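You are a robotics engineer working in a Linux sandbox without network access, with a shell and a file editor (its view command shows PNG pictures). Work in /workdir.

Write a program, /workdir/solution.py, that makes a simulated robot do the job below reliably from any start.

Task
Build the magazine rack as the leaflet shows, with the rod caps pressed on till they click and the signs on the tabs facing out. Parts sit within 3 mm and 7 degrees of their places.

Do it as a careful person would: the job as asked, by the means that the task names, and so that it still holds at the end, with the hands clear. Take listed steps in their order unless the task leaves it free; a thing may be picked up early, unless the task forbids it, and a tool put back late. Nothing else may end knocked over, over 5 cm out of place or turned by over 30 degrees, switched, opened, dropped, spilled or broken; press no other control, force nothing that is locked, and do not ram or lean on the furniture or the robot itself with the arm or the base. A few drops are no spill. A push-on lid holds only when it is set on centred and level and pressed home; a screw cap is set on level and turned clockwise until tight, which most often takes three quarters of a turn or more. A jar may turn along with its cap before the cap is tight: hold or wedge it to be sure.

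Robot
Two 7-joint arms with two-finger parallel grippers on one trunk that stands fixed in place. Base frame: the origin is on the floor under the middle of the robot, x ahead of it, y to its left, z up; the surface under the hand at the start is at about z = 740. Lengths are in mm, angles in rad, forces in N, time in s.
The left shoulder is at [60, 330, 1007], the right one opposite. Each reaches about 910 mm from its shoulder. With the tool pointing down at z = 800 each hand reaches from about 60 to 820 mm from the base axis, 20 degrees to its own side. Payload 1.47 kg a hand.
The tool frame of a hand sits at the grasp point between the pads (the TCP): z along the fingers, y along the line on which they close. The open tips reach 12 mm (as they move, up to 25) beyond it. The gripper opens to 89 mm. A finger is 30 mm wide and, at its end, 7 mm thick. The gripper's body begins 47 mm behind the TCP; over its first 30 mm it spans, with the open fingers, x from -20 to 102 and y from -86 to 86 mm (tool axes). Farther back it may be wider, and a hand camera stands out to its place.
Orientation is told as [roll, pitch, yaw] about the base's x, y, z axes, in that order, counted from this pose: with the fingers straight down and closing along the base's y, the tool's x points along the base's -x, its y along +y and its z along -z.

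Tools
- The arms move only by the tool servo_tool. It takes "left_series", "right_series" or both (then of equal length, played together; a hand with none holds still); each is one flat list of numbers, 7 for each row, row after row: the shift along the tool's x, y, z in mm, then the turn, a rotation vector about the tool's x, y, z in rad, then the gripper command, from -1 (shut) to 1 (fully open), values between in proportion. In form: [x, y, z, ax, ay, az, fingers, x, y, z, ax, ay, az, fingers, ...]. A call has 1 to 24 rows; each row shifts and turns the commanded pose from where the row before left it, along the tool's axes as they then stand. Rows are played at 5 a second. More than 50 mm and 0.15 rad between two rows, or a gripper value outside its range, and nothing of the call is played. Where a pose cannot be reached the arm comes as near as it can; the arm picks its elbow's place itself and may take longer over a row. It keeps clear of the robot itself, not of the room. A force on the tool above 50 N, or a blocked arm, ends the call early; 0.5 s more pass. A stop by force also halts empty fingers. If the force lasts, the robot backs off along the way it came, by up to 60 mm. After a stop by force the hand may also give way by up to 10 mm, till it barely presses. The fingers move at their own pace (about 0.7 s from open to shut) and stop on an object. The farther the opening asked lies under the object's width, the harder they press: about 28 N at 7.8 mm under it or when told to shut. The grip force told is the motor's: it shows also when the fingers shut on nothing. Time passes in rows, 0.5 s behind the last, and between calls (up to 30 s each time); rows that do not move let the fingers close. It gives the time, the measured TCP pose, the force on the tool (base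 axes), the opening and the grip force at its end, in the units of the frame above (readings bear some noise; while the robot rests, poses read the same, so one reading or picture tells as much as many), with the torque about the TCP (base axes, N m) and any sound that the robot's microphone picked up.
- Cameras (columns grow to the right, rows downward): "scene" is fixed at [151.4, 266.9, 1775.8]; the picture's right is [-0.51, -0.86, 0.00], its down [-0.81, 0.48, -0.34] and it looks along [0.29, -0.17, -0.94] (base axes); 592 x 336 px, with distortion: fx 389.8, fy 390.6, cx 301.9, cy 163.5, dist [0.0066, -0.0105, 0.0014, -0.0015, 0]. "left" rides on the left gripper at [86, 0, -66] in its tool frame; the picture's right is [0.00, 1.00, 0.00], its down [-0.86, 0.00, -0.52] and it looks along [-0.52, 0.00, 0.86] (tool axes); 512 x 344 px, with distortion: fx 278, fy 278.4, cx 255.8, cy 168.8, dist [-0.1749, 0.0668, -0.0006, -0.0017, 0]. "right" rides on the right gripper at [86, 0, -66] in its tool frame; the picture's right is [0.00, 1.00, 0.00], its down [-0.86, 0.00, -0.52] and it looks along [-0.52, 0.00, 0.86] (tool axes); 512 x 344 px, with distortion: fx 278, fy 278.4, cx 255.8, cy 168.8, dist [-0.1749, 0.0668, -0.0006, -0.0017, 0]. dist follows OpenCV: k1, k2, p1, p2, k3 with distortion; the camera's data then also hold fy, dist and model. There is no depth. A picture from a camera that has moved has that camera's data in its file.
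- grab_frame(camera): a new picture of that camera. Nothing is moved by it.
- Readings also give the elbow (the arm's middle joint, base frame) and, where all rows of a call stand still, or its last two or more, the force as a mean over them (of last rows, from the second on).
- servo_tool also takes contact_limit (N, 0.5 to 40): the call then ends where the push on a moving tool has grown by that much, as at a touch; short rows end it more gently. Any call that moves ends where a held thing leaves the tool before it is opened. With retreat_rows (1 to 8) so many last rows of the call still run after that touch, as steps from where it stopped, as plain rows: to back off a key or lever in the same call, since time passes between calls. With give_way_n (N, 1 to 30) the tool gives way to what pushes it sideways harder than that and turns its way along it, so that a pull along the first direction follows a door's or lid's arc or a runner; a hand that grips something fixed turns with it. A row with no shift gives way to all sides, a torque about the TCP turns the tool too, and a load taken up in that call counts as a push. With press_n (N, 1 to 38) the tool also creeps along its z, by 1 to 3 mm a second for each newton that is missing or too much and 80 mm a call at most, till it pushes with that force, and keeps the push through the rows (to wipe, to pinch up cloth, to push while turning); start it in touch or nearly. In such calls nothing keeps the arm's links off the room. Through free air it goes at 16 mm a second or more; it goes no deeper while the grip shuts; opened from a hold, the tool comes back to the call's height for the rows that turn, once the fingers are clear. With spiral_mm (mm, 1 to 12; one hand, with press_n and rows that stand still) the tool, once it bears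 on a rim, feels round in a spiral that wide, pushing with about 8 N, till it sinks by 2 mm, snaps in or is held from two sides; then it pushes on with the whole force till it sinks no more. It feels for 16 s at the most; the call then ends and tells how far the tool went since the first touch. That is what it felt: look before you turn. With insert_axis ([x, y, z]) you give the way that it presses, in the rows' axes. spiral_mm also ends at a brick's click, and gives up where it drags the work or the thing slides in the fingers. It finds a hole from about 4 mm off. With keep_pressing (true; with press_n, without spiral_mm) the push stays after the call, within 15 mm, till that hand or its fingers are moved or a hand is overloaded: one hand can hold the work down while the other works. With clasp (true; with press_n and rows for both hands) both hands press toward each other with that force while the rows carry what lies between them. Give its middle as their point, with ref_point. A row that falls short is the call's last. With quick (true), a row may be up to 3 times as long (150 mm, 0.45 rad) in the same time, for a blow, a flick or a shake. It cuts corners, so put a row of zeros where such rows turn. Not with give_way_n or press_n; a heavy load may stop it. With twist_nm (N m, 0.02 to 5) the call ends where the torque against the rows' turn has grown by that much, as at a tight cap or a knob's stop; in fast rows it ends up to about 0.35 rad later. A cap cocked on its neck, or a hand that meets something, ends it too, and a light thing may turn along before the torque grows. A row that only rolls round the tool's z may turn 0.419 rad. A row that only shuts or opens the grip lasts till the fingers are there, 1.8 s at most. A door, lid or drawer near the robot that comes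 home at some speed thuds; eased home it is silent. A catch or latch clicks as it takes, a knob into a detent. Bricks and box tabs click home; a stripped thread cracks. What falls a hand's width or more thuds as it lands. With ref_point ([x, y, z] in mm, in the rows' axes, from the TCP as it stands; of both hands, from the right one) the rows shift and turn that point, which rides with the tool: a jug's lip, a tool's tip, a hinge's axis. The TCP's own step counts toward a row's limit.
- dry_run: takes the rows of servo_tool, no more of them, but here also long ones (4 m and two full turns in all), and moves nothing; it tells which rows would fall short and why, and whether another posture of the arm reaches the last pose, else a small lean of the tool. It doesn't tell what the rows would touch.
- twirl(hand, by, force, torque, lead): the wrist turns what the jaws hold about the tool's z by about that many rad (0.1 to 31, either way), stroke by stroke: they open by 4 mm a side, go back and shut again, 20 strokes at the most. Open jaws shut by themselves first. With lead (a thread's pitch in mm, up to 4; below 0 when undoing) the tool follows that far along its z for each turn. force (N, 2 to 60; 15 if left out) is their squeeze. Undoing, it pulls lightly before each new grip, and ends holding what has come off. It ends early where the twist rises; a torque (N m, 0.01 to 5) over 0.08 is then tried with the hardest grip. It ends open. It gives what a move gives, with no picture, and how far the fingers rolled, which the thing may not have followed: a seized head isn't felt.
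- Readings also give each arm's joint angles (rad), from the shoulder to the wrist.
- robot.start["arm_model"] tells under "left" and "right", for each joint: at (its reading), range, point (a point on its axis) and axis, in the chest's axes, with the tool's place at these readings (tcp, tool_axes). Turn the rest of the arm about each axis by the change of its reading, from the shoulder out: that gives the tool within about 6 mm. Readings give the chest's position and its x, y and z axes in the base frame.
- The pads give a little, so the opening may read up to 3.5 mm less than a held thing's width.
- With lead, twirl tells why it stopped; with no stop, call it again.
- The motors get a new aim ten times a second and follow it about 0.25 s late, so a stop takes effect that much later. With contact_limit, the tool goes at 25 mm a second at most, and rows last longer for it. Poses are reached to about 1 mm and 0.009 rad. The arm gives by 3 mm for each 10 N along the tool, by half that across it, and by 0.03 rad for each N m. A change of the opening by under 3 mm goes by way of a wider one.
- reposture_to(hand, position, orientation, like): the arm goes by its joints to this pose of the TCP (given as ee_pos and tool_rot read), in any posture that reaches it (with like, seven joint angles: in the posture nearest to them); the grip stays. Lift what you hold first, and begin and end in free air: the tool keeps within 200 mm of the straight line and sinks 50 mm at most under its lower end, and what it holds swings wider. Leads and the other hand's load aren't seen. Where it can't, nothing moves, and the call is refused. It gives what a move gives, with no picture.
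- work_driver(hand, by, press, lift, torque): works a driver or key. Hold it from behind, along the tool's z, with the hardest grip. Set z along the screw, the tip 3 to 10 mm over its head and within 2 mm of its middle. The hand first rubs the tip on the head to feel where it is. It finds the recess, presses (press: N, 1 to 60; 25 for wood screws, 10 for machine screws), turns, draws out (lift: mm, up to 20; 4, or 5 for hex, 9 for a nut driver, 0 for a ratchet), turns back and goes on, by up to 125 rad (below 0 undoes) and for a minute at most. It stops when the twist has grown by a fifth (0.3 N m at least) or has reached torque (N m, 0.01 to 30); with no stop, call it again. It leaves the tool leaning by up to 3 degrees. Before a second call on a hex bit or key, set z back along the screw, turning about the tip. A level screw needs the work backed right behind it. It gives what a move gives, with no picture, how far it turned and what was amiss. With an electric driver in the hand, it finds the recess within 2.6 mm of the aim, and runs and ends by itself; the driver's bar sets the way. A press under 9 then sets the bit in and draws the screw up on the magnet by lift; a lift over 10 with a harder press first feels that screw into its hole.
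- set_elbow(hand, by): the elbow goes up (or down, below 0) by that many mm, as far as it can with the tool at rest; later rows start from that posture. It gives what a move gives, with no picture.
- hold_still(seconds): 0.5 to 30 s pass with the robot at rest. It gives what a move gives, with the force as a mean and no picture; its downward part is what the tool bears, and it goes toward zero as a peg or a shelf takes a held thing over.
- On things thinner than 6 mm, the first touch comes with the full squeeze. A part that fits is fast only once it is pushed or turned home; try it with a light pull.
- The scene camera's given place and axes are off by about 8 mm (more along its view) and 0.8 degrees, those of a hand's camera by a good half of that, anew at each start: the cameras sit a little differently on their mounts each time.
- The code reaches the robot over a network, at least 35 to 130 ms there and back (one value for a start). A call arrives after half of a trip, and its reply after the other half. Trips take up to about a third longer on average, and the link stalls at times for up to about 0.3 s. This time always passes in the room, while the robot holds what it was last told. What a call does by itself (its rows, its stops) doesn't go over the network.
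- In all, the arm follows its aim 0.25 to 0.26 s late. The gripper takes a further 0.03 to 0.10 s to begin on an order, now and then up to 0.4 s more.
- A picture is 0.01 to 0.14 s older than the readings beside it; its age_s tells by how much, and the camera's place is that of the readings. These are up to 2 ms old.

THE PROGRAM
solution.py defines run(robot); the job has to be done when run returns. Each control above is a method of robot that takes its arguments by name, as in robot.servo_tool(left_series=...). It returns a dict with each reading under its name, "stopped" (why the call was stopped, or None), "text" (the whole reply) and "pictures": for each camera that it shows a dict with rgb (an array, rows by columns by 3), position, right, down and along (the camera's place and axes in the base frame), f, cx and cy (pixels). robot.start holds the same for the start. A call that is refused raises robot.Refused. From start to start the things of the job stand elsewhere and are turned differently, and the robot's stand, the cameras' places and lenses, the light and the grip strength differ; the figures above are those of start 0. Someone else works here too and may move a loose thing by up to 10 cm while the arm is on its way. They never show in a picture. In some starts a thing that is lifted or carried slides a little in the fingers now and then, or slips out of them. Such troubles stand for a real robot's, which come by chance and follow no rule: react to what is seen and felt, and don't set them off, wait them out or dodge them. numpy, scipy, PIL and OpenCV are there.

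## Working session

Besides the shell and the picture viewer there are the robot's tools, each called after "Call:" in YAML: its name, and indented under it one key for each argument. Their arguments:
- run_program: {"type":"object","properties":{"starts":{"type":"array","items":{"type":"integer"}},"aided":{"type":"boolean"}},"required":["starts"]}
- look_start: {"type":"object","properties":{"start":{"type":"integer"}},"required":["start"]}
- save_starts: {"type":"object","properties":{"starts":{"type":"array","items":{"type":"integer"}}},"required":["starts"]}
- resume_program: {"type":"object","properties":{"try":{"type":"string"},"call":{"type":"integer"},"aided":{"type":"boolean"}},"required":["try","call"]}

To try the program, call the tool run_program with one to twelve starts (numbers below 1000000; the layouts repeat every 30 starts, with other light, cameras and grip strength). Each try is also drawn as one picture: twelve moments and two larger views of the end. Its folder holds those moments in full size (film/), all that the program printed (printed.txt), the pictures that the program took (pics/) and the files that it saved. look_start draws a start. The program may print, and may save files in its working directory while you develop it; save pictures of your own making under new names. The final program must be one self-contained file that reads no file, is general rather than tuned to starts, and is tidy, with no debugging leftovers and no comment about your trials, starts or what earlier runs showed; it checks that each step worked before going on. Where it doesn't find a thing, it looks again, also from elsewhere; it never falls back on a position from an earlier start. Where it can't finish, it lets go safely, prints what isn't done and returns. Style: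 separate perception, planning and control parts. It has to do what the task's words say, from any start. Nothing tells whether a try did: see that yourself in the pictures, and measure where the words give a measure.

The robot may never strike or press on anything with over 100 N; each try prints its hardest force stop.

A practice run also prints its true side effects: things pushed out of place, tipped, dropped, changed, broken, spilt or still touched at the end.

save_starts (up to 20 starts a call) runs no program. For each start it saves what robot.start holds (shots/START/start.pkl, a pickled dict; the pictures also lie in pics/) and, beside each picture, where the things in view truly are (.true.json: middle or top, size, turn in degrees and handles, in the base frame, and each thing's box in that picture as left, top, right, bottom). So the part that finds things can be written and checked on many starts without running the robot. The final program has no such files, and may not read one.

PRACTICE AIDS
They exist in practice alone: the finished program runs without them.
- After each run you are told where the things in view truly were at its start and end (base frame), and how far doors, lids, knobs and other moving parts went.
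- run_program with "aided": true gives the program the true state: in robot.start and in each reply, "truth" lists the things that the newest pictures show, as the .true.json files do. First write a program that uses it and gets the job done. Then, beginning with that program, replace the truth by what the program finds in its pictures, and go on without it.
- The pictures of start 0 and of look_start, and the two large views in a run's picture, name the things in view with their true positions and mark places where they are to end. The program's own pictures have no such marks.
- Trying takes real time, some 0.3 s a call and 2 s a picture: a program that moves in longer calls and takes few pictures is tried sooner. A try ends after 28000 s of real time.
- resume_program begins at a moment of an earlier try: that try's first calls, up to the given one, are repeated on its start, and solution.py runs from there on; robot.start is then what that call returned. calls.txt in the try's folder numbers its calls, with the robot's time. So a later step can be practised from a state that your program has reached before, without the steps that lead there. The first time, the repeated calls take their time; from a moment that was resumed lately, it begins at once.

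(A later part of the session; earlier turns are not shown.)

```bash
cd /workdir && cat src/5_plan.py src/6_control.py
```

```text
# ---------------------------------------------------------------------------------------------
# Planning: poses of the tool, grasps and places
# ---------------------------------------------------------------------------------------------

SHOULDERS = {"left": np.array([60.0, 330.0]), "right": np.array([60.0, -330.0])}
CAMERA_DIP = 58.8                  # how far the camera looks below the level when the fingers point down
DIP = 4.5                          # how deep a tilted plate's corner goes into its slot at first
BOARD_DEPTH = 19.5                 # how far the fingers reach down over a board: to the end boards' handle holes
SHALLOW_DEPTH = 16.0               # with less than this, a board is gripped afresh
PRESSED_IN = 0.6                   # how much lower a corner reads than the face on which it has stopped


def tool_at(place, yaw, lean=0.0):
    """Fingers down, with the camera looking toward the yaw; a lean swings both that way."""
    return at(*place, pitch=-lean, yaw=yaw) @ FINGERS_DOWN


def viewpoint(target, apart, yaw, dip):
    """The tool's pose from which its camera looks at a point."""
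    axes = (tool_at((0, 0, 0), yaw, CAMERA_DIP - dip) @ CAMERA_MOUNT).axes
    return Pose(np.array(target) - apart * axes[:, 2], axes) @ CAMERA_MOUNT.inv()


def upright_posture(side, tool):
    """Rough joint angles for a pose, with the elbow over the line from the shoulder to the hand."""
    dx, dy = tool.p[:2] - SHOULDERS[side]
    sense = 1 if side == "right" else -1
    azimuth = np.arctan2(dy, dx)
    wrist = (sense * (azimuth - np.radians(tool.yaw))) % (2 * np.pi) - np.pi
    return [float(sense * azimuth), 0.0, 0.0, 2.0, 0.0, 1.1, float(wrist)]


def pinch(point, yaw, lean, width, depth):
    """The tool's pose in which the shut fingers' tips reach so far past a point."""
    return tool_at(point, yaw, lean) @ at(z=depth - tip_reach(width))


class Part(NamedTuple):
    """How a kind of part is found and taken."""
    name: str
    finder: Callable
    lookouts: list                 # sets of viewpoints in the rack's frame, to be tried in turn
    at_rest: Shape
    carried: Shape
    grasp: Pose                    # the tool in the part's frame
    width: float                   # between the fingers
    opening: float
    slides: np.ndarray = None      # the shifts that it may make between the pads,
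    turns: tuple = (0,)            # its turns there,
    play: tuple = None             # and the slack for fitting it there
    colour: Colour = None
    middle: np.ndarray = None      # of its coloured patch, in its frame
    height: float = 0.0            # of that middle over the project board
    yaw: float = 0.0


DOWNWARD = grid(zs=np.arange(-14, 3.1, 0.5))


def board_part(plate, tint):
    lookouts = [[viewpoint((x, y, 110), apart, 180, 80) for y in ys]
                for x, apart, ys in ((0, 270, (170, 260, 350)), (30, 300, (400, 300, 200)))]
    return Part(plate.name, find_boards, lookouts, top_edge_shape(plate, tint), face_shape(plate, 6),
                grasp=pinch((0, 0, plate.height), 180, 0, plate.thickness, BOARD_DEPTH), width=plate.thickness, opening=22,
                slides=grid(span(15, 1.5), [0], span(21, 1.5)), turns=span(12, 0.75), play=(2, 0.3, 2, 0.2, 1, 0.1))


def rod_part():
    bodies = [round_vertices(ROD_SHAFT), round_vertices(ROD_HEAD)]
    lookouts = [[viewpoint((70, -275, 0), 250, 90, 75)],
                [viewpoint((0, -300, 0), 330, 90, 80), viewpoint((60, -300, 0), 330, 130, 70)]]
    return Part("rod", find_rods, lookouts,
                body_shape(bodies, 4, WOOD), body_shape(bodies, 3, None, lambda x, y, z: (y > 80) | (np.hypot(x, z) > 5)),
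                grasp=pinch((0, -18.5, 0), 90, 25, 22, 9), width=22, opening=40,
                slides=DOWNWARD, turns=span(12, 0.75), play=(0.1, 0.1, 1.5, 2, 0, 1))


def cap_part():
    red = COLOURS["red"]
    body = [round_vertices(CAP_BODY)]
    lookouts = [[viewpoint((-20, -260, 0), 240, 270, 55)], [viewpoint((20, -250, 0), 320, 250, 60)]]
    return Part("rod cap", find_coloured, lookouts, body_shape(body, 2, red.tint), body_shape(body, 2),
                grasp=pinch((0, 16.5, 0), 270, 8, 22, 3.8), width=22, opening=40,
                slides=DOWNWARD, play=(0.5, 1.5, 1.5, 0.5, 0, 1), colour=red, middle=np.array([0, 11.0, 0]), height=11)


def tab_part(name):
    colour = COLOURS[name]
    body = [plate_vertices(TAB)]
    lookouts = [[viewpoint((-105, -250, 0), 270, 0, 66)], [viewpoint((-90, -240, 0), 340, -25, 68)]]
    return Part(f"{name} tab", find_coloured, lookouts,
                body_shape(body, 2, colour.tint, lambda x, y, z: z > 12), None,
                grasp=pinch((0, 6, TAB.height), -90, 13, TAB.length, 22), width=TAB.length, opening=48,
                colour=colour, middle=np.array([0, 0, 24.0]), height=24, yaw=90)


def squared_by_pads(part, held):
    """The pads centre a part and set it square; it keeps only its shift and its turn in their plane."""
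    return Pose().nudged(Pose().step_to(held @ part.grasp) * (1, 0, 1, 0, 1, 0)) @ part.grasp.inv()


BOARD_PARTS = {DIVIDER: board_part(DIVIDER, BRIGHT), END_BOARD: board_part(END_BOARD, None)}
ROD_PART = rod_part()
CAP_PART = cap_part()
HEAD_END = body_shape([round_vertices(ROD_HEAD)], 2, None, lambda x, y, z: y < -5)
CAP_END = body_shape([round_vertices(CAP_BODY)], 2, CAP_PART.colour.tint, lambda x, y, z: y > 8)

# (target on the rack, distance, yaw, dip)
CALIBRATION_SIGHTS = {
    "left": (((30, -50, 0), 300, 180, 58), ((-50, 50, 0), 270, 180, 85), ((0, 0, 0), 330, 270, 85),
             ((0, 30, 0), 330, 235, 55), ((0, -30, 0), 330, 115, 70)),
    "right": (((0, 0, 0), 330, 170, 85), ((50, -50, 0), 300, 130, 60), ((-50, -50, 0), 290, 90, 74),
              ((0, 0, 0), 330, 90, 45)),
}
OVER_ALL = END_BOARD.height + 45   # with the TCP so high over the base, a hand and a small part clear every board
CLEAR_OF_RACK = -210.0             # and right of this y they pass beside it
INSPECTION = at(SLOT_X, 2 * SLOT_PITCH, END_BOARD.height - 5)
INSPECTOR = viewpoint((SLOT_X, 30, 120), 420, 90, 40)
WATCH_POST = viewpoint((SLOT_X, -100, 40), 320, 90, 75)
TOP_VIEW, LEFT_VIEW, RIGHT_VIEW = (viewpoint((SLOT_X, y, 100), 300, 180, 85) for y in (40, 115, -115))
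PARKING = {"left": tool_at((0, 230, 290), 180), "right": tool_at((0, -400, 290), 90)}
# The boards hide most of the base from above; these places show its rim.
BASE_FROM_RIGHT = [INSPECTOR, viewpoint((-30, -100, 0), 420, 90, 62)]
BASE_FROM_FRONT = [viewpoint((-130, -40, 0), 330, 0, 66), viewpoint((-130, 30, 0), 380, 0, 72)]


def board_slot(index):
    return at(SLOT_X, index * SLOT_PITCH)


def tab_slot(index):
    """Counted from the left; a tab's y axis points out of its sign."""
    return at(TAB_SLOT_X, (1.5 - index) * SLOT_PITCH, yaw=90)


def rod_place(end):
    """At the near (-1) or far (1) end of the boards."""
    return at(SLOT_X + end * HOLE_X, min(END_BOARD_SLOTS) * SLOT_PITCH - END_BOARD.thickness / 2, HOLE_Z - SLOT_DEPTH)


def cap_place(rod):
    return rod @ at(y=ROD_LENGTH - CAP_BORE_DEPTH)


def clear_of_rack(part, pose):
    """Whether a rod or a cap is out of the boards and off the rods."""
    tip = pose @ (0, ROD_LENGTH if part is ROD_PART else 0, 0)
    return tip[2] > HOLE_Z + 10 or not rod_place(1).p[1] < tip[1] < rod_place(1).p[1] + ROD_LENGTH + 3


def tilted_in(slot, plate, inset, across, lift, tilt):
    """A plate with one lower corner dipped into its slot, when the lift is 0; it tilts about the slot's rim."""
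    rim = np.array([-plate.length / 2, 0, DIP])
    return slot @ at(rim[0] + inset, across, lift, pitch=-tilt) @ Pose(-rim)


def next_try(misses):
    """Where across a slot to try, given the places at which the plate stood on the rim."""
    spots = span(5, 0.1)
    belief = (1 + (spots / 0.8) ** 2) ** -1.5
    for miss in misses:
        belief *= 1 - 0.8 * np.exp(-0.5 * ((spots - miss) / 0.55) ** 2)
    return spots[ndimage.gaussian_filter1d(belief, 6).argmax()]


def route(start, end):
    """The corners of a way in the rack's frame: up, across and down. Right of the rack it may stay lower."""
    def raised(pose, height=None):
        return pose.shifted(UP * max(0.0, (height or (OVER_ALL if pose.p[1] > CLEAR_OF_RACK else 110)) - pose.p[2]))

    up, down = raised(start), raised(end)
    if (up.p[1] > CLEAR_OF_RACK) == (down.p[1] > CLEAR_OF_RACK):
        return [up, down, end]
    border = up.nudged(up.step_to(down) * (CLEAR_OF_RACK - up.p[1]) / (down.p[1] - up.p[1]))
    return [up, raised(border, OVER_ALL), down, end]


# ---------------------------------------------------------------------------------------------
# Control: the hands
# ---------------------------------------------------------------------------------------------

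MAX_ROWS = 24


class Link:
    """The robot, with its hands, its newest readings and the sounds that it has heard."""

    def __init__(self, robot):
        self.robot = robot
        self.readings = dict(robot.start)
        self.sounds = ""
        self.hands = Hand(self, "left"), Hand(self, "right")

    def call(self, tool, **arguments):
        try:
            reply = getattr(self.robot, tool)(**arguments)
        except self.robot.Refused as refusal:
            raise Trouble(f"the robot refused {tool}: {refusal}") from refusal
        self.readings.update(reply)
        self.sounds += str(reply.get("heard") or "")
        return reply

    def play(self, moves, **options):
        """Runs one hand or both through poses, one to a row. Tells why they were stopped, if they were."""
        for first in range(0, max(map(len, moves.values())), MAX_ROWS):
            ways = {hand: [hand.aim, *stations[first:first + MAX_ROWS]] for hand, stations in moves.items()}
            series = {f"{hand.side}_series": hand.rows(way) for hand, way in ways.items()}
            stopped = self.call("servo_tool", **series, **options)["stopped"]
            if not stopped and any(distance(hand.pose, way[-1]) > 15 for hand, way in ways.items()):
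                stopped = "out of reach"
            for hand, way in ways.items():
                hand.aim = nearest_on(way, hand.pose) if stopped else way[-1]
            for hand in self.hands:
                hand.check_load(stopped)
            if stopped:
                return stopped
        return None

    def together(self, targets, rows, **options):
        """Moves both hands at once, each in a straight line."""
        return self.play({hand: between(hand.aim, target, rows) for hand, target in targets.items()}, **options)


def between(start, end, count):
    way = start.step_to(end)
    return [start.nudged(way * (k + 1) / count) for k in range(count)]


def nearest_on(way, tool):
    """The commanded pose after a stop: it lies on the rows' line, as far along as the tool got."""
    behind = way[0].shifted(10 * unit(way[0].p - way[1].p))
    line = [pose for a, b in zip([behind, *way], way) for pose in between(a, b, int(10 * distance(a, b)) + 5)]
    nearest = min(line, key=lambda pose: distance(pose, tool))
    return nearest if distance(nearest, tool) < 4 else tool


class Load:
    """A part between the fingers."""

    def __init__(self, part, held, home):
        self.part = part
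        self.held = held           # its pose in the tool's frame
        self.home = home           # where it was taken
        self.sign = None           # the pattern on it, if it is a tab


class Hand:
    """One arm with its gripper and camera."""

    def __init__(self, link, side):
        self.link, self.side = link, side
        self.camera = Camera()
        self.aim = self.pose
        self.opening = FULL_GAP
        self.load = None

    def reading(self, name):
        return self.link.readings[f"{self.side}_{name}"]

    @property
    def pose(self):
        return at(*self.reading("ee_pos"), *np.degrees(self.reading("tool_rot"))) @ FINGERS_DOWN

    @property
    def gap(self):
        return self.reading("finger_gap")

    def holds(self, part):
        return -3.5 < self.gap - part.width < 2

    def check_load(self, stopped):
        told = f"({self.side} hand): the held thing left" in (stopped or "")
        if self.load and not self.opening and (told or not self.holds(self.load.part)):
            part, self.load = self.load.part, None
            self.open_to(part.opening)
            self.open_to(part.opening)
            raise Lost(f"the {part.name} has left the fingers")

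    @property
    def load_pose(self):
        return self.pose @ self.load.held

    def bringing(self, place):
        """The tool's pose that brings the load to a place."""
        return place @ self.load.held.inv()

    def look(self):
        picture = self.link.call("grab_frame", camera=self.side)["pictures"][self.side]
        return View(picture, self.camera, self.pose, self.gap)

    def rows(self, way):
        grip = 2 * self.opening / FULL_GAP - 1
        return [float(value) for a, b in zip(way, way[1:]) for value in (*a.step_to(b), grip)]

    def _stations(self, waypoints, step, most=np.inf):
        stations = []
        for start, end in zip((self.aim, *waypoints), waypoints):
            turn = np.linalg.norm(start.step_to(end)[3:])
            count = max(distance(start, end) / step, turn / min(0.14, step / 150))
            stations += between(start, end, int(min(most, np.ceil(count - 1e-3))))
        return stations or [self.aim]

    def go(self, *waypoints, step=40, rest=0):
        """Moves through free air in straight lines, by `step` mm a row.

        The tool scatters about its commanded pose, so each arrival corrects only a share of what it is off.
        """
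        stopped = self.link.play({self: self._stations(waypoints, step) + [waypoints[-1]] * rest})
        if stopped:
            raise Trouble(f"the {self.side} hand did not get through: {stopped}")
        self.aim = self.aim.nudged(0.35 * self.aim.step_to(self.pose))

    def close_in(self, target, way, distances):
        """Goes to a pose in stages, from a direction, to arrive more exactly."""
        for apart in (*distances, 0):
            self.go(target.shifted(apart * np.asarray(way)), step=20)

    def feel(self, target, limit, step, **options):
        """Moves until the push on the hand has grown by the limit. Tells whether it met something."""
        return bool(self.link.play({self: self._stations([target], step, MAX_ROWS)}, contact_limit=limit, **options))

    def open_to(self, opening, rest=2):
        self.opening = opening
        self.link.play({self: [self.aim] * rest})

    def swing_to(self, target):
        """Goes to a pose by the joints and takes a posture with the elbow up."""
        angles = Rotation.from_matrix(target.axes @ FINGERS_DOWN.axes).as_euler("xyz")
        reply = self.link.call("reposture_to", hand=self.side, position=target.p.tolist(),
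                               orientation=angles.tolist(), like=upright_posture(self.side, target))
        self.aim = self.pose
        if reply["stopped"]:
            raise Trouble(f"the {self.side} arm was stopped: {reply['stopped']}")
```

```bash
cd /workdir && cat src/7_steps.py
```

```text
# ---------------------------------------------------------------------------------------------
# The job, step by step
# ---------------------------------------------------------------------------------------------

class Builder:
    """Knows the hands, where the rack stands and what is in it, and does the leaflet's steps."""

    def __init__(self, robot):
        self.link = Link(robot)
        self.left, self.right = self.link.hands
        self.tab_hand = None
        self.rack = self.mat = None
        self.sightings = {}
        self.boards = {}
        self.tabs = []

    def travel(self, hand, target, opening=None, step=40, rest=0):
        """Takes a hand over everything to a pose. Its fingers move only once they are up."""
        corners = [self.rack @ pose for pose in route(self.rack.inv() @ hand.aim, self.rack.inv() @ target)]
        if opening not in (None, hand.opening):
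            if distance(hand.aim, corners[0]) > 5:
                hand.go(corners.pop(0), step=step)
            hand.opening = opening
        hand.go(*corners, step=step, rest=rest)

    def look_from(self, hand, viewpoint_on_rack):
        self.travel(hand, self.rack @ viewpoint_on_rack, opening=None if hand.load else FULL_GAP, rest=2)
        return hand.look()

    def park(self, hand):
        self.travel(hand, self.mat @ at(z=BASE_SIZE[2]) @ PARKING[hand.side])

    # Step 1: the base -------------------------------------------------------------------------

    def survey_base(self):
        for hand in (self.left, self.right):
            hand.go(hand.aim.shifted((0, 0, max(0.0, TABLE_Z + 340 - hand.aim.p[2]))))
        self.right.swing_to(tool_at((400, -400, TABLE_Z + 340), 120))
        overviews = [viewpoint((x, y, MAT_Z), 450, 180, 80) for x, y in ((450, 130), (450, 330), (400, -70))]
        self.left.swing_to(overviews[0])
        for overview in overviews:
            self.left.go(overview)
            views = [self.left.look()]
            self.rack, quality = find_base(views[0])
            if quality > GOOD_FIT:
                break
        else:
            raise Trouble("the base is not to be seen")
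        for hand in (self.left, self.right):
            views += [self.look_from(hand, viewpoint(*sight)) for sight in CALIBRATION_SIGHTS[hand.side]]
            self.rack, quality = calibrate(views, self.rack)
            self.mat = self.rack @ at(z=-BASE_SIZE[2])
            note('cal', P6(self.rack), quality, hand.camera.mount_error * [1, 1, 1, 1e3, 1e3, 1e3])
            if quality < GOOD_FIT:
                raise Trouble("the pictures of the base do not agree")
            hand.camera.grey = grey_of_mat([view for view in views if view.camera is hand.camera], self.mat)
            if hand is self.left:
                self.park(hand)

    def follow_base(self, hand, view, noise=0.9):
        """Keeps up with the base, which stands loose. Tells whether the picture showed it about where it was."""
        boxes = [box_round(plate, board_slot(index)) for index, plate in self.boards.items()]
        shape = base_shape(boxes + [box_round(TAB, tab_slot(index)) for index in self.tabs])
        found = first = refit_base([view], shape, self.rack)
        if found.quality < GOOD_FIT:
            note('base lost', found.quality)
            lookouts = BASE_FROM_FRONT if hand is self.tab_hand else BASE_FROM_RIGHT
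            found = refind_base([self.look_from(hand, lookout) for lookout in lookouts], shape, self.rack)
        note('base', P6(self.rack.inv() @ found.pose)[[0, 1, 5]], round(found.quality, 2))
        if found.quality < GOOD_FIT:
            raise Trouble("the base is not to be seen")
        corners = grid((-130, 130), (-80, 80))
        shift = np.linalg.norm(found.pose @ corners - self.rack @ corners, axis=1).max()
        if shift > noise:
            self.rack = found.pose
        return found is first and shift < 5

    # Taking and leaving parts -----------------------------------------------------------------

    def sight(self, hand, part):
        """Where such a part lies, from an earlier look or a new one."""
        known = self.sightings.setdefault(part.name, [])
        for lookout in part.lookouts:
            if not known:
                known += part.finder([self.look_from(hand, place) for place in lookout], self.mat, part)
        if not known:
            raise Trouble(f"no {part.name} is to be seen")
        return known.pop(0).pose

    def fetch(self, hand, part):
        """Takes a part and lifts it out of its holder."""
        for _ in range(4):
            place = self.sight(hand, part)
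            above = (place @ part.grasp).shifted(55 * UP)
            self.travel(hand, above, opening=part.opening, rest=2)
            place, quality = fit([hand.look()], part.at_rest, place, (1.5, 1.5, 0.3, 0, 0, 1))
            note('close', part.name, P6(self.rack.inv() @ place), round(quality, 2))
            if quality > FAIR_FIT and self.grip(hand, part, place):
                hand.load = Load(part, squared_by_pads(part, hand.pose.inv() @ place), place)
                if part.carried is None:
                    view = hand.look()
                    hand.load.sign = sign_pattern(view, [view.tool @ hand.load.held])[0]
                hand.go(hand.aim.shifted(25 * UP), step=10)
                return
            hand.go(above)
            self.sightings[part.name].clear()
        raise Trouble(f"the {part.name} could not be taken")

    def grip(self, hand, part, place):
        """Shuts the fingers on a part; a little higher, if they catch on its holder."""
        grasp = place @ part.grasp
        hand.close_in(grasp.shifted(28 * UP), UP, (12,))
        if hand.feel(grasp, limit=5, step=4):
            note('grip blocked', P6(grasp.inv() @ hand.pose))
            return False
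        for lift in (0, 1, 2):
            if lift:
                hand.go(grasp.shifted(lift * UP))
            hand.open_to(0)
            note('grip', lift, hand.gap, P6(grasp.inv() @ hand.pose))
            if hand.holds(part):
                return True
            hand.open_to(part.opening)
        return False

    def measure_load(self, hand, view):
        """Finds how the part lies between the fingers. Tells whether the picture showed it."""
        load, tool = hand.load, view.tool if view.camera is hand.camera else hand.pose
        guess = tool @ load.held
        found = find_carried(view, load.part, guess) if load.sign is None else follow_sign(view, load.sign, guess)
        note('held', P6(guess.inv() @ found.pose), round(found.quality, 2))
        if found.quality > FAIR_FIT:
            load.held = tool.inv() @ found.pose
        return found.quality > FAIR_FIT

    def release(self, hand, opening=None):
        """Lets a standing part settle between barely opened fingers before they leave it."""
        hand.open_to(hand.load.part.width + 3.5, rest=4)
        hand.load = None
        if opening:
            hand.open_to(opening)
        hand.go(hand.aim.shifted(35 * UP), step=10)

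    def leave(self, hand):
        """Lets go of a rod's head or of a cap."""
        hand.load = None
        hand.open_to(ROD_PART.opening)
        hand.go(hand.aim @ at(z=-50), step=15)

    # Steps 2, 3 and 6: flat parts into slots --------------------------------------------------

    def dip_corner(self, hand, plate, slot, unsure):
        """Feels for the slot with a lower corner of the tilted plate. Gives where across it went in, if it did.

        A stop on the rim tells the corner's true height, which corrects its place along the unsure direction.
        """
        def corner():
            return slot.inv() @ hand.load_pose @ (-plate.length / 2, 0, 0)

        misses = []
        for _ in range(8):
            across = next_try(misses)
            over, dipped = (hand.bringing(tilted_in(slot, plate, plate.inset, across, lift, plate.tilt))
                            for lift in (DIP + 2.5, 0))
            hand.close_in(over, UP, () if misses else (8, 4))
            blocked = hand.feel(dipped, limit=3, step=0.7)
            note('peck', round(across, 2), blocked, corner().round(2), hand.reading('wrist_force'))
            if not blocked or corner()[2] < 1.7 - DIP:
                return across
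            error = corner()[2] + PRESSED_IN
            if abs(error) > 2.5:
                break
            if not misses:
                hand.load.held = hand.pose.inv() @ hand.load_pose.shifted(-error * unsure / unsure[2])
            misses.append(corner()[1])
        return None

    def enter_slot(self, hand, plate, slot, unsure=UP):
        """Dips one corner into the slot, slides it to the slot's end and lowers the other. Tells whether it is in."""
        across = self.dip_corner(hand, plate, slot, unsure)
        if across is None:
            return False
        wall = hand.feel(hand.bringing(tilted_in(slot, plate, -2, across, 0, plate.tilt)), limit=3, step=0.7)
        inset = (slot.inv() @ hand.aim @ hand.load.held @ (-plate.length / 2, 0, DIP))[0] + plate.length / 2
        note('wall', wall, round(inset, 2), hand.reading('wrist_force'))
        lift = -1 - plate.last_tilt / 3.5
        for slack in (0, 0.6):
            hand.feel(hand.bringing(tilted_in(slot, plate, inset + slack, across, lift, plate.last_tilt)), limit=6, step=1.2)
            note('level', P6(slot.inv() @ hand.load_pose), hand.reading('wrist_force'), hand.reading('torque'))
            if (slot.inv() @ hand.load_pose @ (plate.length / 2, 0, 0))[2] > -1.4:
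                return False
        return True

    def inspect_board(self):
        """Shows the carried board to the right camera."""
        hand = self.left
        shown = hand.bringing(self.rack @ INSPECTION)
        hand.go(hand.aim.shifted(UP * (shown.p[2] - hand.aim.p[2])), shown, step=30, rest=2)
        view = self.look_from(self.right, INSPECTOR)
        self.follow_base(self.right, view)
        seen = self.measure_load(hand, view)
        hand.load.held = squared_by_pads(hand.load.part, hand.load.held)
        return seen

    def grip_afresh(self, hand, plate, place):
        """Stands a board that hangs low in the fingers on the base and grips it again."""
        hand.go(hand.bringing(place @ at(z=10)))
        if hand.feel(hand.bringing(place @ at(z=-8)), limit=4, step=1.5):
            hand.open_to(plate.thickness + 4, rest=4)
            hand.feel(place @ hand.load.part.grasp, limit=6, step=4)
            hand.open_to(0)
            hand.load.held = squared_by_pads(hand.load.part, hand.pose.inv() @ place)
            note('afresh', P6(hand.load.part.grasp @ hand.load.held), hand.gap)
        hand.go(hand.aim.shifted(25 * UP), step=10)

    def set_board(self, plate, index):
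        hand, part = self.left, BOARD_PARTS[plate]
        self.travel(self.right, self.rack @ INSPECTOR)
        self.fetch(hand, part)
        for _ in range(4):
            if not self.inspect_board():
                continue
            slot = self.rack @ board_slot(index)
            hand.go(*(hand.bringing(slot @ at(z=height)) for height in (DIVIDER.height + 5, 25)), step=30)
            if plate.height - (hand.load.held.inv() @ (0, 0, tip_reach(0)))[2] < SHALLOW_DEPTH:
                self.grip_afresh(hand, plate, slot @ at(y=-10))
            if self.enter_slot(hand, plate, slot):
                hand.feel(hand.aim.shifted(-12 * UP), limit=10, step=1.2)
                note('seated', P6(slot.inv() @ hand.load_pose), hand.reading('wrist_force'), hand.reading('torque'))
                if (slot.inv() @ hand.load_pose).p[2] < 2.7 - SLOT_DEPTH:
                    self.release(hand, part.opening)
                    self.boards[index] = plate
                    return
        raise Trouble(f"the {part.name} does not go into its slot")

    def choose_tab_hand(self):
        """The tabs are set from the robot's side, by the arm that has more room there."""
        self.park(self.left)
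        self.park(self.right)
        self.tab_hand = self.left if self.rack.p[1] < 135 else self.right
        if self.tab_hand is self.left:
            self.right.go(tool_at((450, -600, TABLE_Z + 340), 90))
        self.tab_hand.swing_to(self.rack @ tool_at((-60, -150, 310), 0))

    def set_tab(self, index, colour):
        if not self.tab_hand:
            self.choose_tab_hand()
        hand, part = self.tab_hand, tab_part(colour)
        self.fetch(hand, part)
        for attempt in range(5):
            hover = hand.bringing(self.rack @ tab_slot(index) @ at(z=DIP + 10 + 3 * attempt))
            if distance(hand.aim, hover) > 40:
                self.travel(hand, hover, step=30, rest=2)
            else:
                hand.go(hand.aim.shifted(12 * UP), hover, step=10, rest=2)
            view = hand.look()
            if self.measure_load(hand, view) and self.follow_base(hand, view, noise=0):
                if self.enter_slot(hand, TAB, self.rack @ tab_slot(index), unsure=hand.load_pose.p - view.pose.p):
                    self.release(hand)
                    if not self.press_tab(index):
                        raise Lost(f"the {part.name} has not stayed in its slot")
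                    self.tabs.append(index)
                    if index and not self.press_tab(index - 1):
                        raise Trouble("the tab beside it has left its slot")
                    return
        raise Trouble(f"the {part.name} does not go into its slot")

    def press_tab(self, index):
        """Pushes a tab home with the shut fingers. The height at which they stop tells whether it is there."""
        hand = self.tab_hand
        on_top = self.rack @ tab_slot(index) @ pinch((0, 6, TAB.height - SLOT_DEPTH), -90, 13, 0, 1.4)
        hand.opening = 0
        hand.go(on_top.shifted(22 * UP), on_top.shifted(12 * UP), step=15, rest=2)
        for limit in (5, 10, 15):
            met = hand.feel(on_top.shifted(-7 * UP), limit=limit, step=1.2)
            too_high = hand.pose.p[2] - on_top.p[2]
            note('pressed', index, met, (hand.pose.p - on_top.p).round(2), hand.reading('wrist_force'))
            if too_high < 1.3:
                break
        hand.go(on_top.shifted(22 * UP), step=15)
        if too_high > 2.5:
            raise Trouble("a tab is jammed in its slot")
        return too_high > -3

    # Step 4: the rods -------------------------------------------------------------------------

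    def thread_rod(self, end):
        hand = self.right
        self.park(self.left)
        self.follow_base(hand, self.look_from(hand, WATCH_POST))
        self.fetch(hand, ROD_PART)
        place = self.rack @ rod_place(end)
        before = place @ at(y=-ROD_LENGTH - 15)
        hand.go(hand.bringing(before @ at(y=-30)), hand.bringing(before), step=30, rest=2)
        for _ in range(5):
            if self.measure_load(hand, hand.look()):
                hand.close_in(hand.bringing(before @ at(y=10)), -place.axes[:, 1], (10, 5))
                if self.push_rod(place):
                    hand.load = None
                    self.straighten_boards(end)
                    self.leave(hand)
                    return
            hand.go(hand.bringing(before), step=10, rest=2)
        raise Trouble("the rod does not go through the boards")

    def push_rod(self, place):
        """Tells whether the rod went through. Once two boards guide it, the hand gives way to them."""
        hand = self.right
        if hand.feel(hand.bringing(place @ at(y=-135)), limit=6, step=5):
            note('rod blocked', P6(place.inv() @ hand.load_pose), hand.reading('wrist_force'), hand.reading('torque'))
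            return False
        for _ in range(4):
            hand.feel(hand.bringing(place @ at(y=-1)), limit=6, step=5, give_way_n=1)
            note('rod', P6(place.inv() @ hand.load_pose), hand.reading('wrist_force'), hand.reading('torque'))
            if (place.inv() @ hand.load_pose).p[1] > -5:
                return True
            hand.go(hand.aim.shifted(-12 * place.axes[:, 1]), step=6)
        return False

    def take_rod(self, end):
        """Grips a rod that lies in the rack by its head and brings it to its place. Gives that place."""
        hand = self.right
        for lookout in (WATCH_POST, WATCH_POST.shifted((40 * end, -40, 0))):
            view = self.look_from(hand, lookout)
            self.follow_base(hand, view)
            head = find_along([view], HEAD_END, self.rack @ rod_place(end) @ at(z=-0.7), 16)
            note('head', P6((self.rack @ rod_place(end)).inv() @ head.pose), round(head.quality, 2))
            if head.quality > GOOD_FIT:
                break
        else:
            raise Trouble("the rod's head is not to be seen")
        place = self.rack @ rod_place(end) @ at(y=-1)
        grasp = place @ at(y=place.step_to(head.pose)[1]) @ ROD_PART.grasp
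        self.travel(hand, grasp @ at(z=-60), opening=ROD_PART.opening)
        hand.go(grasp @ at(z=-30))
        if not hand.feel(grasp, limit=5, step=5):
            hand.open_to(0)
        if not hand.holds(ROD_PART):
            raise Trouble("the rod's head could not be gripped")
        hand.go(place @ ROD_PART.grasp, step=3)
        return place

    # Step 5: the caps -------------------------------------------------------------------------

    def fit_cap(self, end):
        """The left hand presses a cap on while the right one backs the rod."""
        hand, backer = self.left, self.right
        self.park(backer)
        self.fetch(hand, CAP_PART)
        self.travel(hand, hand.bringing(cap_place(self.rack @ rod_place(end)) @ at(y=60)), step=35)
        rod = self.take_rod(end)
        before = cap_place(rod) @ at(y=45)
        hand.go(hand.bringing(before), step=10, rest=2)
        for _ in range(4):
            if self.measure_load(hand, hand.look()) and self.press_cap(rod):
                self.leave(hand)
                backer.go(rod @ ROD_PART.grasp, step=3)
                self.straighten_boards(end)
                self.leave(backer)
                return
            hand.go(hand.bringing(before), step=10, rest=2)
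            backer.go(rod @ ROD_PART.grasp, step=3)
        raise Trouble("the cap does not click")

    def press_cap(self, rod):
        """Presses the cap on, and rocks it if it is home but askew. Tells whether it clicked."""
        hand, backer = self.left, self.right
        place, outward = cap_place(rod), rod.axes[:, 1]
        hand.close_in(hand.bringing(place @ at(y=20)), outward, (12, 6))
        self.link.sounds = ""
        met = hand.feel(hand.bringing(place @ at(y=2)), limit=8, step=1.5)
        for _ in range(10):
            note(met, P6(place.inv() @ hand.load_pose), hand.reading('wrist_force'), backer.reading('wrist_force'), (rod.inv() @ backer.pose @ ROD_PART.grasp.inv()).p, self.link.sounds)
            if "snap" in self.link.sounds or outward @ hand.reading("wrist_force") > 8:
                break
            self.link.together({hand: hand.aim.shifted(-1.5 * outward), backer: backer.aim.shifted(1.5 * outward)}, 2)
        pressed = hand.aim @ hand.load.held @ at(y=CAP_BORE_DEPTH / 2)
        for roll in (-4, 4, -8, 8, 0):
            if "snap" not in self.link.sounds:
                self.link.together({hand: hand.bringing(pressed @ at(roll=roll) @ at(y=-CAP_BORE_DEPTH / 2))}, 4)
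                note('rock', roll, hand.reading('wrist_force'), self.link.sounds)
        return "snap" in self.link.sounds

    # Setting the rack straight ----------------------------------------------------------------

    def leans(self, views):
        """How far the top of each board that is to be seen lies to the left of its slot."""
        leans = {}
        for index, plate in self.boards.items():
            seated = self.rack @ board_slot(index) @ at(z=-SLOT_DEPTH)
            found = find_along(views, BOARD_PARTS[plate].at_rest, seated, 19)
            note('     lean', index, round(seated.step_to(found.pose)[1], 1), round(found.quality, 2)) if found.quality < 0.7 else 0
            if found.quality > FAIR_FIT:
                leans[index] = seated.step_to(found.pose)[1]
        note('  leans', [(k, round(float(a), 1)) for k, a in sorted(leans.items())])
        return leans

    def straighten_boards(self, end):
        """Stands up the boards that a rod has dragged along, while the right hand still holds that rod."""
        for _ in range(10):
            leans = self.leans([self.look_from(self.left, TOP_VIEW)])
            index = max(leans, key=lambda index: abs(leans[index]), default=None)
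            if index is None or abs(leans[index]) < 2.8:
                break
            self.straighten(index, leans[index], -45 * end)
        self.park(self.left)

    def straighten(self, index, lean, x):
        """Takes a board's top loosely between the fingers and brings it over its slot."""
        hand, plate = self.left, self.boards[index]
        top = self.rack @ board_slot(index) @ at(x, z=plate.height - SLOT_DEPTH)
        grasp = pinch((0, 0, 0), 180, 0, plate.thickness, 10)
        self.travel(hand, top @ at(y=lean, z=25) @ grasp, opening=20)
        if not hand.feel(top @ at(y=lean) @ grasp, limit=4, step=4):
            hand.open_to(plate.thickness + 3.5)
            hand.go(top @ at(y=-1.5 * np.sign(lean)) @ grasp, step=2, rest=2)
            hand.open_to(18)
        hand.go(hand.aim.shifted(25 * UP), step=10)

    def rod_offset(self, end, from_left, from_right):
        """How far a rod lies from its place; None if its head or its cap is not to be seen."""
        rod = self.rack @ rod_place(end) @ at(z=-0.7)
        head = find_along([from_right], HEAD_END, rod, 16)
        cap = find_along([from_left], CAP_END, cap_place(rod), 16)
        note('  rod', end, P6(rod.inv() @ head.pose)[:3], round(head.quality, 2), P6(cap_place(rod).inv() @ cap.pose)[:3], round(cap.quality, 2))
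        if min(head.quality, cap.quality) < FAIR_FIT or abs(cap_place(head.pose).step_to(cap.pose)[1]) > 3:
            return None
        return abs(rod.step_to(head.pose)[1] + 0.6)

    def true_up(self):
        """Checks the boards, rods and caps, and sets them straight if they are not."""
        for aside in (0, -30, 20, -50, 0, -30):
            self.follow_base(self.right, self.look_from(self.right, WATCH_POST))
            self.park(self.right)
            views = [self.look_from(self.left, place.shifted((aside, 0, 0))) for place in (LEFT_VIEW, RIGHT_VIEW)]
            self.park(self.left)
            leans = self.leans(views)
            offsets = {end: self.rod_offset(end, *views) for end in (-1, 1)}
            if None in offsets.values() or len(leans) < len(self.boards):
                continue
            end = max(offsets, key=offsets.get)
            if offsets[end] < 1.6 and max(map(abs, leans.values())) < 3.5:
                return
            self.take_rod(end)
            self.straighten_boards(end)
            self.leave(self.right)
        raise Trouble("the boards, rods and caps are not all to be seen in their places")

    # The whole job ----------------------------------------------------------------------------

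    def steps(self):
        def numbered(plate, slots):
            return [(f"{plate.name} {k + 1}", partial(self.set_board, plate, slot)) for k, slot in enumerate(slots)]

        ends = {"near": -1, "far": 1}
        return [("finding the base", self.survey_base),
                *numbered(DIVIDER, DIVIDER_SLOTS),
                *numbered(END_BOARD, END_BOARD_SLOTS),
                *((f"{name} rod", partial(self.thread_rod, end)) for name, end in ends.items()),
                *((f"{name} cap", partial(self.fit_cap, end)) for name, end in ends.items()),
                ("setting the boards straight", self.true_up),
                *((f"{colour} tab", partial(self.set_tab, k, colour)) for k, colour in enumerate(TABS_FROM_LEFT))]

    def carry_out(self, step):
        """Does a step, and begins it anew if its part has left the fingers."""
        for _ in range(2):
            try:
                return step()
            except Lost as loss:
                print(f"Looking again, since {loss}")
                note(f"Looking again, since {loss}")
                self.sightings.clear()
                if self.right.holds(ROD_PART):
                    self.leave(self.right)
        return step()

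    def put_back(self, hand):
        """Returns a load to where it was taken. One that is caught in the rack is left there."""
        load = hand.load
        if not hand.feel(hand.aim.shifted(20 * UP), limit=8, step=4):
            home = hand.bringing(load.home)
            high = max(hand.aim.p[2], home.p[2] + END_BOARD.height + 25 if load.part.finder is find_boards else 0)
            hand.go(hand.aim.shifted((high - hand.aim.p[2]) * UP))
            self.travel(hand, home.shifted((high - home.p[2]) * UP))
            for across in (0, 1.5, -1.5):
                hand.go((home @ at(y=across)).shifted(35 * UP))
                hand.feel((home @ at(y=across)).shifted(-2 * UP), limit=5, step=2)
                if hand.pose.p[2] - home.p[2] < 5:
                    break
        self.release(hand, load.part.opening)

    def stand_clear(self):
        """Lets go of everything safely and lifts both hands."""
        for hand in (self.left, self.right):
            try:
                if hand.holds(ROD_PART) and not (hand.load and clear_of_rack(hand.load.part, self.rack.inv() @ hand.load_pose)):
                    self.leave(hand)
                elif hand.load:
                    self.put_back(hand)
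                hand.go(hand.aim.shifted(max(0.0, MAT_Z + BASE_SIZE[2] + OVER_ALL - hand.aim.p[2]) * UP))
            except Trouble as trouble:
                print(f"The {hand.side} hand is not clear, since {trouble}")


def run(robot):
    builder = Builder(robot)
    steps = builder.steps()
    steps = dev_steps(builder)
    for count, (name, step) in enumerate(steps):
        note('=====', name)
        try:
            builder.carry_out(step)
        except Trouble as trouble:
            print(f"Stopped at: {name}, since {trouble}.")
            note(f"Stopped at: {name}, since {trouble}.")
            print("Not done:", ", ".join(name for name, _ in steps[count:]))
            break
    else:
        print("The rack is built.")
    builder.stand_clear()
```

```bash
cd /workdir && ls runs | awk -F_ '{print $1}' | sort | uniq -c | tr '\n' ' '; echo; cat dev/off.py; cat dev/stats.py; grep -l "Looking again" runs/*/notes.txt
```

```text
      1 002       1 004       2 005       1 006       1 007       1 008       1 009       1 010       1 011       1 012       1 013       1 014       1 015       1 016       2 017       4 018       2 019       4 020       4 021      12 022       1 023      12 024       1 025       1 026       4 027       1 028       1 029       1 030       8 031 
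# offline helpers
import glob,pickle,sys,time,os
exec(''.join(open(f).read() for f in sorted(glob.glob('/workdir/src/[1-9]*.py'))))
np.set_printoptions(precision=2,suppress=True,linewidth=200)
def P6(p): return np.r_[p.p,Rotation.from_matrix(p.axes).as_euler('xyz',degrees=True)].round(2)
def oldview(f,cam,h):
    p=pickle.load(open(f,'rb'));r=p['read']
    return View(p,cam,at(*r[h+'_ee_pos'],*np.degrees(r[h+'_tool_rot']))@FINGERS_DOWN,r[h+'_finger_gap'])
def draw(v,items=(),s=2,gam=.7,crop=None,label=''):
    im=(255*(np.clip(v.rgb,0,255)/255)**gam).astype(np.uint8)[...,::-1].copy(); im[v.free==0,0]=90
    im=cv2.resize(im,None,fx=s,fy=s,interpolation=cv2.INTER_CUBIC);allp=[]
    for k,(sh,po) in enumerate(items):
        px=v.project(sh.placed(po,v).points);allp.append(px)
        for u in ((px+.5)*s-.5): cv2.circle(im,(int(u[0]*16),int(u[1]*16)),12,[(0,255,0),(255,255,0),(255,0,255)][k%3],-1,cv2.LINE_AA,4)
    if crop and allp:
        a=np.concatenate(allp);lo=np.maximum(a.min(0)-crop,0)*s;hi=(a.max(0)+crop)*s; im=im[int(lo[1]):int(hi[1]),int(lo[0]):int(hi[0])].copy()
    if im.size==0: im=np.zeros((20,20,3),np.uint8)
    cv2.putText(im,str(label),(2,12),0,.45,(0,255,255))
    return im
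def pack(ims,cols,f='/tmp/a.png'):
    R=[]
    for k in range(0,len(ims),cols):
        r=ims[k:k+cols];h=max(i.shape[0] for i in r); R.append(np.hstack([np.pad(i,((0,h-i.shape[0]),(0,4),(0,0))) for i in r]))
    w=max(i.shape[1] for i in R); cv2.imwrite(f,np.vstack([np.pad(i,((0,4),(0,w-i.shape[1]),(0,0))) for i in R]))
def load(run):
    """views by call number"""
    log=pickle.load(open(f'/workdir/runs/{run}/log.pk','rb')); cams={'left':Camera(),'right':Camera()}; rd={}; V={}
    for i,(n,k,r) in enumerate(log):
        if isinstance(r,str): continue
        rd.update(r)
        if n=='grab_frame' and k['camera']!='scene':
            h=k['camera']; V[i]=View(r['pictures'][h],cams[h],at(*rd[h+'_ee_pos'],*np.degrees(rd[h+'_tool_rot']))@FINGERS_DOWN,rd[h+'_finger_gap']); V[i].side=h; V[i].gap=rd[h+'_finger_gap']
    for v in V.values(): v.update()
    return log,V
def note(*a): print(*a)

def calibrated(run):
    log,V=load(run); ks=sorted(V)[:10]; vs=[V[k] for k in ks]
    rack=calibrate(vs,find_base(vs[0]).pose).pose
    for v in V.values(): v.update(); v.free=v._free_of_fingers(v.gap)
    return log,V,rack
ALLB={**{k:DIVIDER for k in (-1,0,1)},**{k:END_BOARD for k in (-2,2)}}
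def full_shape(tabs=()): return base_shape([box_round(p,board_slot(i)) for i,p in ALLB.items()]+[box_round(TAB,tab_slot(i)) for i in tabs])
import sys,re,glob
import numpy as np
for d in sorted(glob.glob(f'/workdir/runs/{sys.argv[1]}*'),key=lambda s:int(s.split('start')[1])):
    out=[];cur=None
    for l in open(d+'/notes.txt'):
        m=re.match(r'\[\d+\] ===== (.*)',l)
        if m: cur={'n':m[1],'peck':0,'held':[],'rod':0,'x':''};out.append(cur);continue
        if cur is None: continue
        if '] peck' in l: cur['peck']+=1
        if '] rod ' in l: cur['rod']+=1
        if 'leans' in l: cur['x']+='l'
        if 'Looking again' in l: cur['x']+='LOST'
        if 'base lost' in l: cur['x']+='BL'
        if 'blocked' in l: cur['x']+='B'
        m=re.match(r'\[\d+\] held \[(.*)\] (.*)',l)
        if m:
            v=np.array(m[1].split(),float); cur['held'].append(v)
    def f(c):
        big=[f"({v[0]:.0f},{v[1]:.0f},{v[2]:.1f},r{v[3]:.0f},p{v[4]:.0f})" for v in c['held'] if np.abs(v[:3]).max()>3]
        n=c['n'].split(); n=n[0][0]+n[-1][0]
        return f"{n}{c['peck'] or c['rod'] or ''}{'h%d'%len(c['held']) if len(c['held'])>1 else ''}{c['x']}{''.join(big)}"
    print(d.split('_')[-1],' '.join(map(f,out[1:])))
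runs/019_start20/notes.txt
runs/019_start4/notes.txt
runs/020_start10/notes.txt
runs/020_start20/notes.txt
runs/021_start10/notes.txt
runs/021_start20/notes.txt
runs/022_start7/notes.txt
runs/024_start17/notes.txt
runs/024_start21/notes.txt
runs/024_start24/notes.txt
runs/024_start29/notes.txt
runs/027_start29/notes.txt
```

```bash
cd /workdir && for f in $(grep -l "Looking again" runs/*/notes.txt); do echo "== $f"; grep -n -B1 -A0 "Looking again" $f | cut -c1-170; grep "=====\|Stopped" $f | tail -2 | cut -c1-150; done; ls runs/031_start0; cat dev/kin.py | head -60
```

```text
== runs/019_start20/notes.txt
165-[461] pressed False [-0.45  1.38 -0.42] [-1.1, -1.1, 4.8]
166:[462] Looking again, since the green tab has not stayed in its slot
[428] ===== green tab
[467] Stopped at: green tab, since no green tab is to be seen.
== runs/019_start4/notes.txt
32-[88] grip 0 6.0 [-0.21  0.78  0.61  0.09  0.02  0.02]
33:[89] Looking again, since the divider has left the fingers
[81] ===== divider 3
[90] Stopped at: divider 3, since the right hand did not get through: stopped in row 1 (left hand): the held thing left the tool; the commanded pose i
== runs/020_start10/notes.txt
55-[139] grip 0 6.0 [ 0.62  0.48 -0.22 -0.01  0.11 -0.18]
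56:[142] Looking again, since the end board has left the fingers
[596] ===== blue tab
[622] Stopped at: blue tab, since the blue tab could not be taken.
== runs/020_start20/notes.txt
32-[88] grip 0 6.1 [-0.25 -0.68  0.81 -0.31 -0.1   0.02]
33:[92] Looking again, since the divider has left the fingers
[415] ===== green tab
[422] Stopped at: green tab, since no green tab is to be seen.
== runs/021_start10/notes.txt
142-[388] grip 0 32.0 [-2.18  1.24 -1.32  0.02  0.05  0.07]
143:[392] Looking again, since the pink tab has left the fingers
[379] ===== pink tab
[423] Stopped at: pink tab, since the pink tab could not be taken.
== runs/021_start20/notes.txt
10-[38] grip 0 6.2 [-0.71  0.22 -0.9  -0.01  0.42 -0.01]
11:[42] Looking again, since the divider has left the fingers
[98] ===== divider 3
[112] Stopped at: divider 3, since no divider is to be seen.
== runs/022_start7/notes.txt
158-[422] grip 0 32.2 [-2.05  0.1   0.68  0.28  0.    0.04]
159:[427] Looking again, since the blue tab has left the fingers
[413] ===== blue tab
[432] Stopped at: blue tab, since no blue tab is to be seen.
== runs/024_start17/notes.txt
198-[486] grip 0 31.9 [-0.23 -1.96  0.83  0.1  -0.04  0.07]
199:[491] Looking again, since the blue tab has left the fingers
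[477] ===== blue tab
[520] Stopped at: blue tab, since the blue tab could not be taken.
== runs/024_start21/notes.txt
67-[153] held [  2.34  -0.04 -15.49   0.    -4.7    0.01] 0.84
68:[157] Looking again, since the end board has left the fingers
[142] ===== end board 2
[171] Stopped at: end board 2, since no end board is to be seen.
== runs/024_start24/notes.txt
32-[84] grip 0 6.0 [-0.52  0.79 -0.   -0.13 -0.13 -0.2 ]
33:[87] Looking again, since the divider has left the fingers
--
55-[133] grip 0 6.1 [-0.07  0.25 -0.62  0.16  0.1   0.06]
56:[136] Looking again, since the end board has left the fingers
[452] ===== yellow tab
[482] ===== blue tab
== runs/024_start29/notes.txt
50-[113] held [-0.93  0.17 -4.41 -0.54  0.33 -0.03] 0.91
51:[116] Looking again, since the divider has left the fingers
[151] ===== divider 3
[165] Stopped at: divider 3, since no divider is to be seen.
== runs/027_start29/notes.txt
33-[86] grip 0 6.0 [-0.39 -0.05  0.2   0.02  0.16  0.  ]
34:[90] Looking again, since the divider has left the fingers
[123] ===== end board 1
[228] Stopped at: end board 1, since the end board does not go into its slot.
calls.txt
film
film.png
log.pk
notes.txt
pics
printed.txt
solution.py
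trace.txt
import numpy as np, pickle
from scipy.spatial.transform import Rotation as Rot
from scipy.optimize import least_squares
R0=np.diag([-1.,1.,-1.])
def rpy(r=0,p=0,y=0): return Rot.from_euler('xyz',[r,p,y]).as_matrix()@R0
def deg(r=0,p=0,y=0): return rpy(*np.radians([r,p,y]))
class Kin:
    def __init__(s,start,h):
        m=start['arm_model'][h]; c=np.array(start['chest position'])
        s.q0=np.array(m['at']); s.rng=np.array(m['range']); s.pt=np.array(m['point'])+c
        s.ax=np.array(m['axis']); s.ax/=np.linalg.norm(s.ax,axis=1)[:,None]
        s.tcp=np.array(m['tcp'])+c; s.R=Rot.from_matrix(np.array(m['tool_axes']).T).as_matrix()
    def fk(s,q):
        R=np.eye(3);t=np.zeros(3);P=[];A=[]
        for i in range(7):
            P.append(R@s.pt[i]+t);A.append(R@s.ax[i])
            Q=Rot.from_rotvec(s.ax[i]*(q[i]-s.q0[i])).as_matrix()
            t=t+R@(s.pt[i]-Q@s.pt[i]);R=R@Q
        return R@s.tcp+t,R@s.R,np.array(P),np.array(A)
    def ik(s,p,R,q,w=1.):
        def f(q):
            a,b,P,A=s.fk(q)
            return np.r_[a-p,300*Rot.from_matrix(b@R.T).as_rotvec(),w*0.01*(1400-P[3,2]),w*20*np.maximum(0,np.maximum(q-s.rng[:,1],s.rng[:,0]-q)+0.3)]
        r=least_squares(f,np.clip(q,s.rng[:,0]+.01,s.rng[:,1]-.01),bounds=(s.rng[:,0],s.rng[:,1]))
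        return r.x,np.linalg.norm(r.fun[:6]),s.fk(r.x)[2]
if __name__=='__main__':
    np.set_printoptions(precision=2,suppress=True,linewidth=200)
    st=pickle.load(open('shots/0/start.pkl','rb'))
    K={h:Kin(st,h) for h in ('left','right')}
    for s in range(1,30,3):
        d=pickle.load(open(f'shots/{s}/start.pkl','rb'))
        for h in K: print(s,h,K[h].fk(d[h+'_joint angles'])[0]-d[h+'_ee_pos'],d[h+'_joint angles'],d[h+'_elbow'])
    def best(h,p,R):
        o=[]
        for j7 in (-2.5,0,2.5):
          for j1 in (-.8,0,.8):
            q,e,P=K[h].ik(np.array(p,float),R,np.array([j1,-.2,0,1.5,0,1.4,j7]))
            o.append((round(e/3),-P[3,2],q,P))
        o.sort(key=lambda x:x[:2]); return f'err {o[0][0]*3} q {o[0][2]} elbow {o[0][3][3].round()} wrist {o[0][3][4].round()}'
    for B in ([415,210],[465,10],[515,160],[415,60]):
        x,y=B; print(B)
        for n,h,p,R in [('brd','left',[x,y+355,874],deg(0,0,180)),('brdup','left',[x,y+355,1080],deg(0,0,180)),('slot','left',[x,y-84,880],deg(0,0,180)),
            ('rod','right',[x+120,y-360,780],deg(0,-15,90)),('rodin','right',[x+125,y-100,850],deg(0,-15,90)),('rodin','right',[x-100,y-100,850],deg(0,-15,90)),
            ('cap','left',[x-25,y-299,775],deg(0,0,-90)),('capon','left',[x-100,y+100,850],deg(0,0,-90)),('capon','left',[x+125,y+100,850],deg(0,0,-90)),
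            ('tabR','right',[x-110,y-354,790],deg(0,-20,0)),('tabR','right',[x-135,y+63,800],deg(0,-20,0)),('tabL','left',[x-110,y-354,790],deg(0,-20,0)),('tabL','left',[x-135,y+63,800],deg(0,-20,0))]:
            print('  ',n,h,p,best(h,p,R))
```

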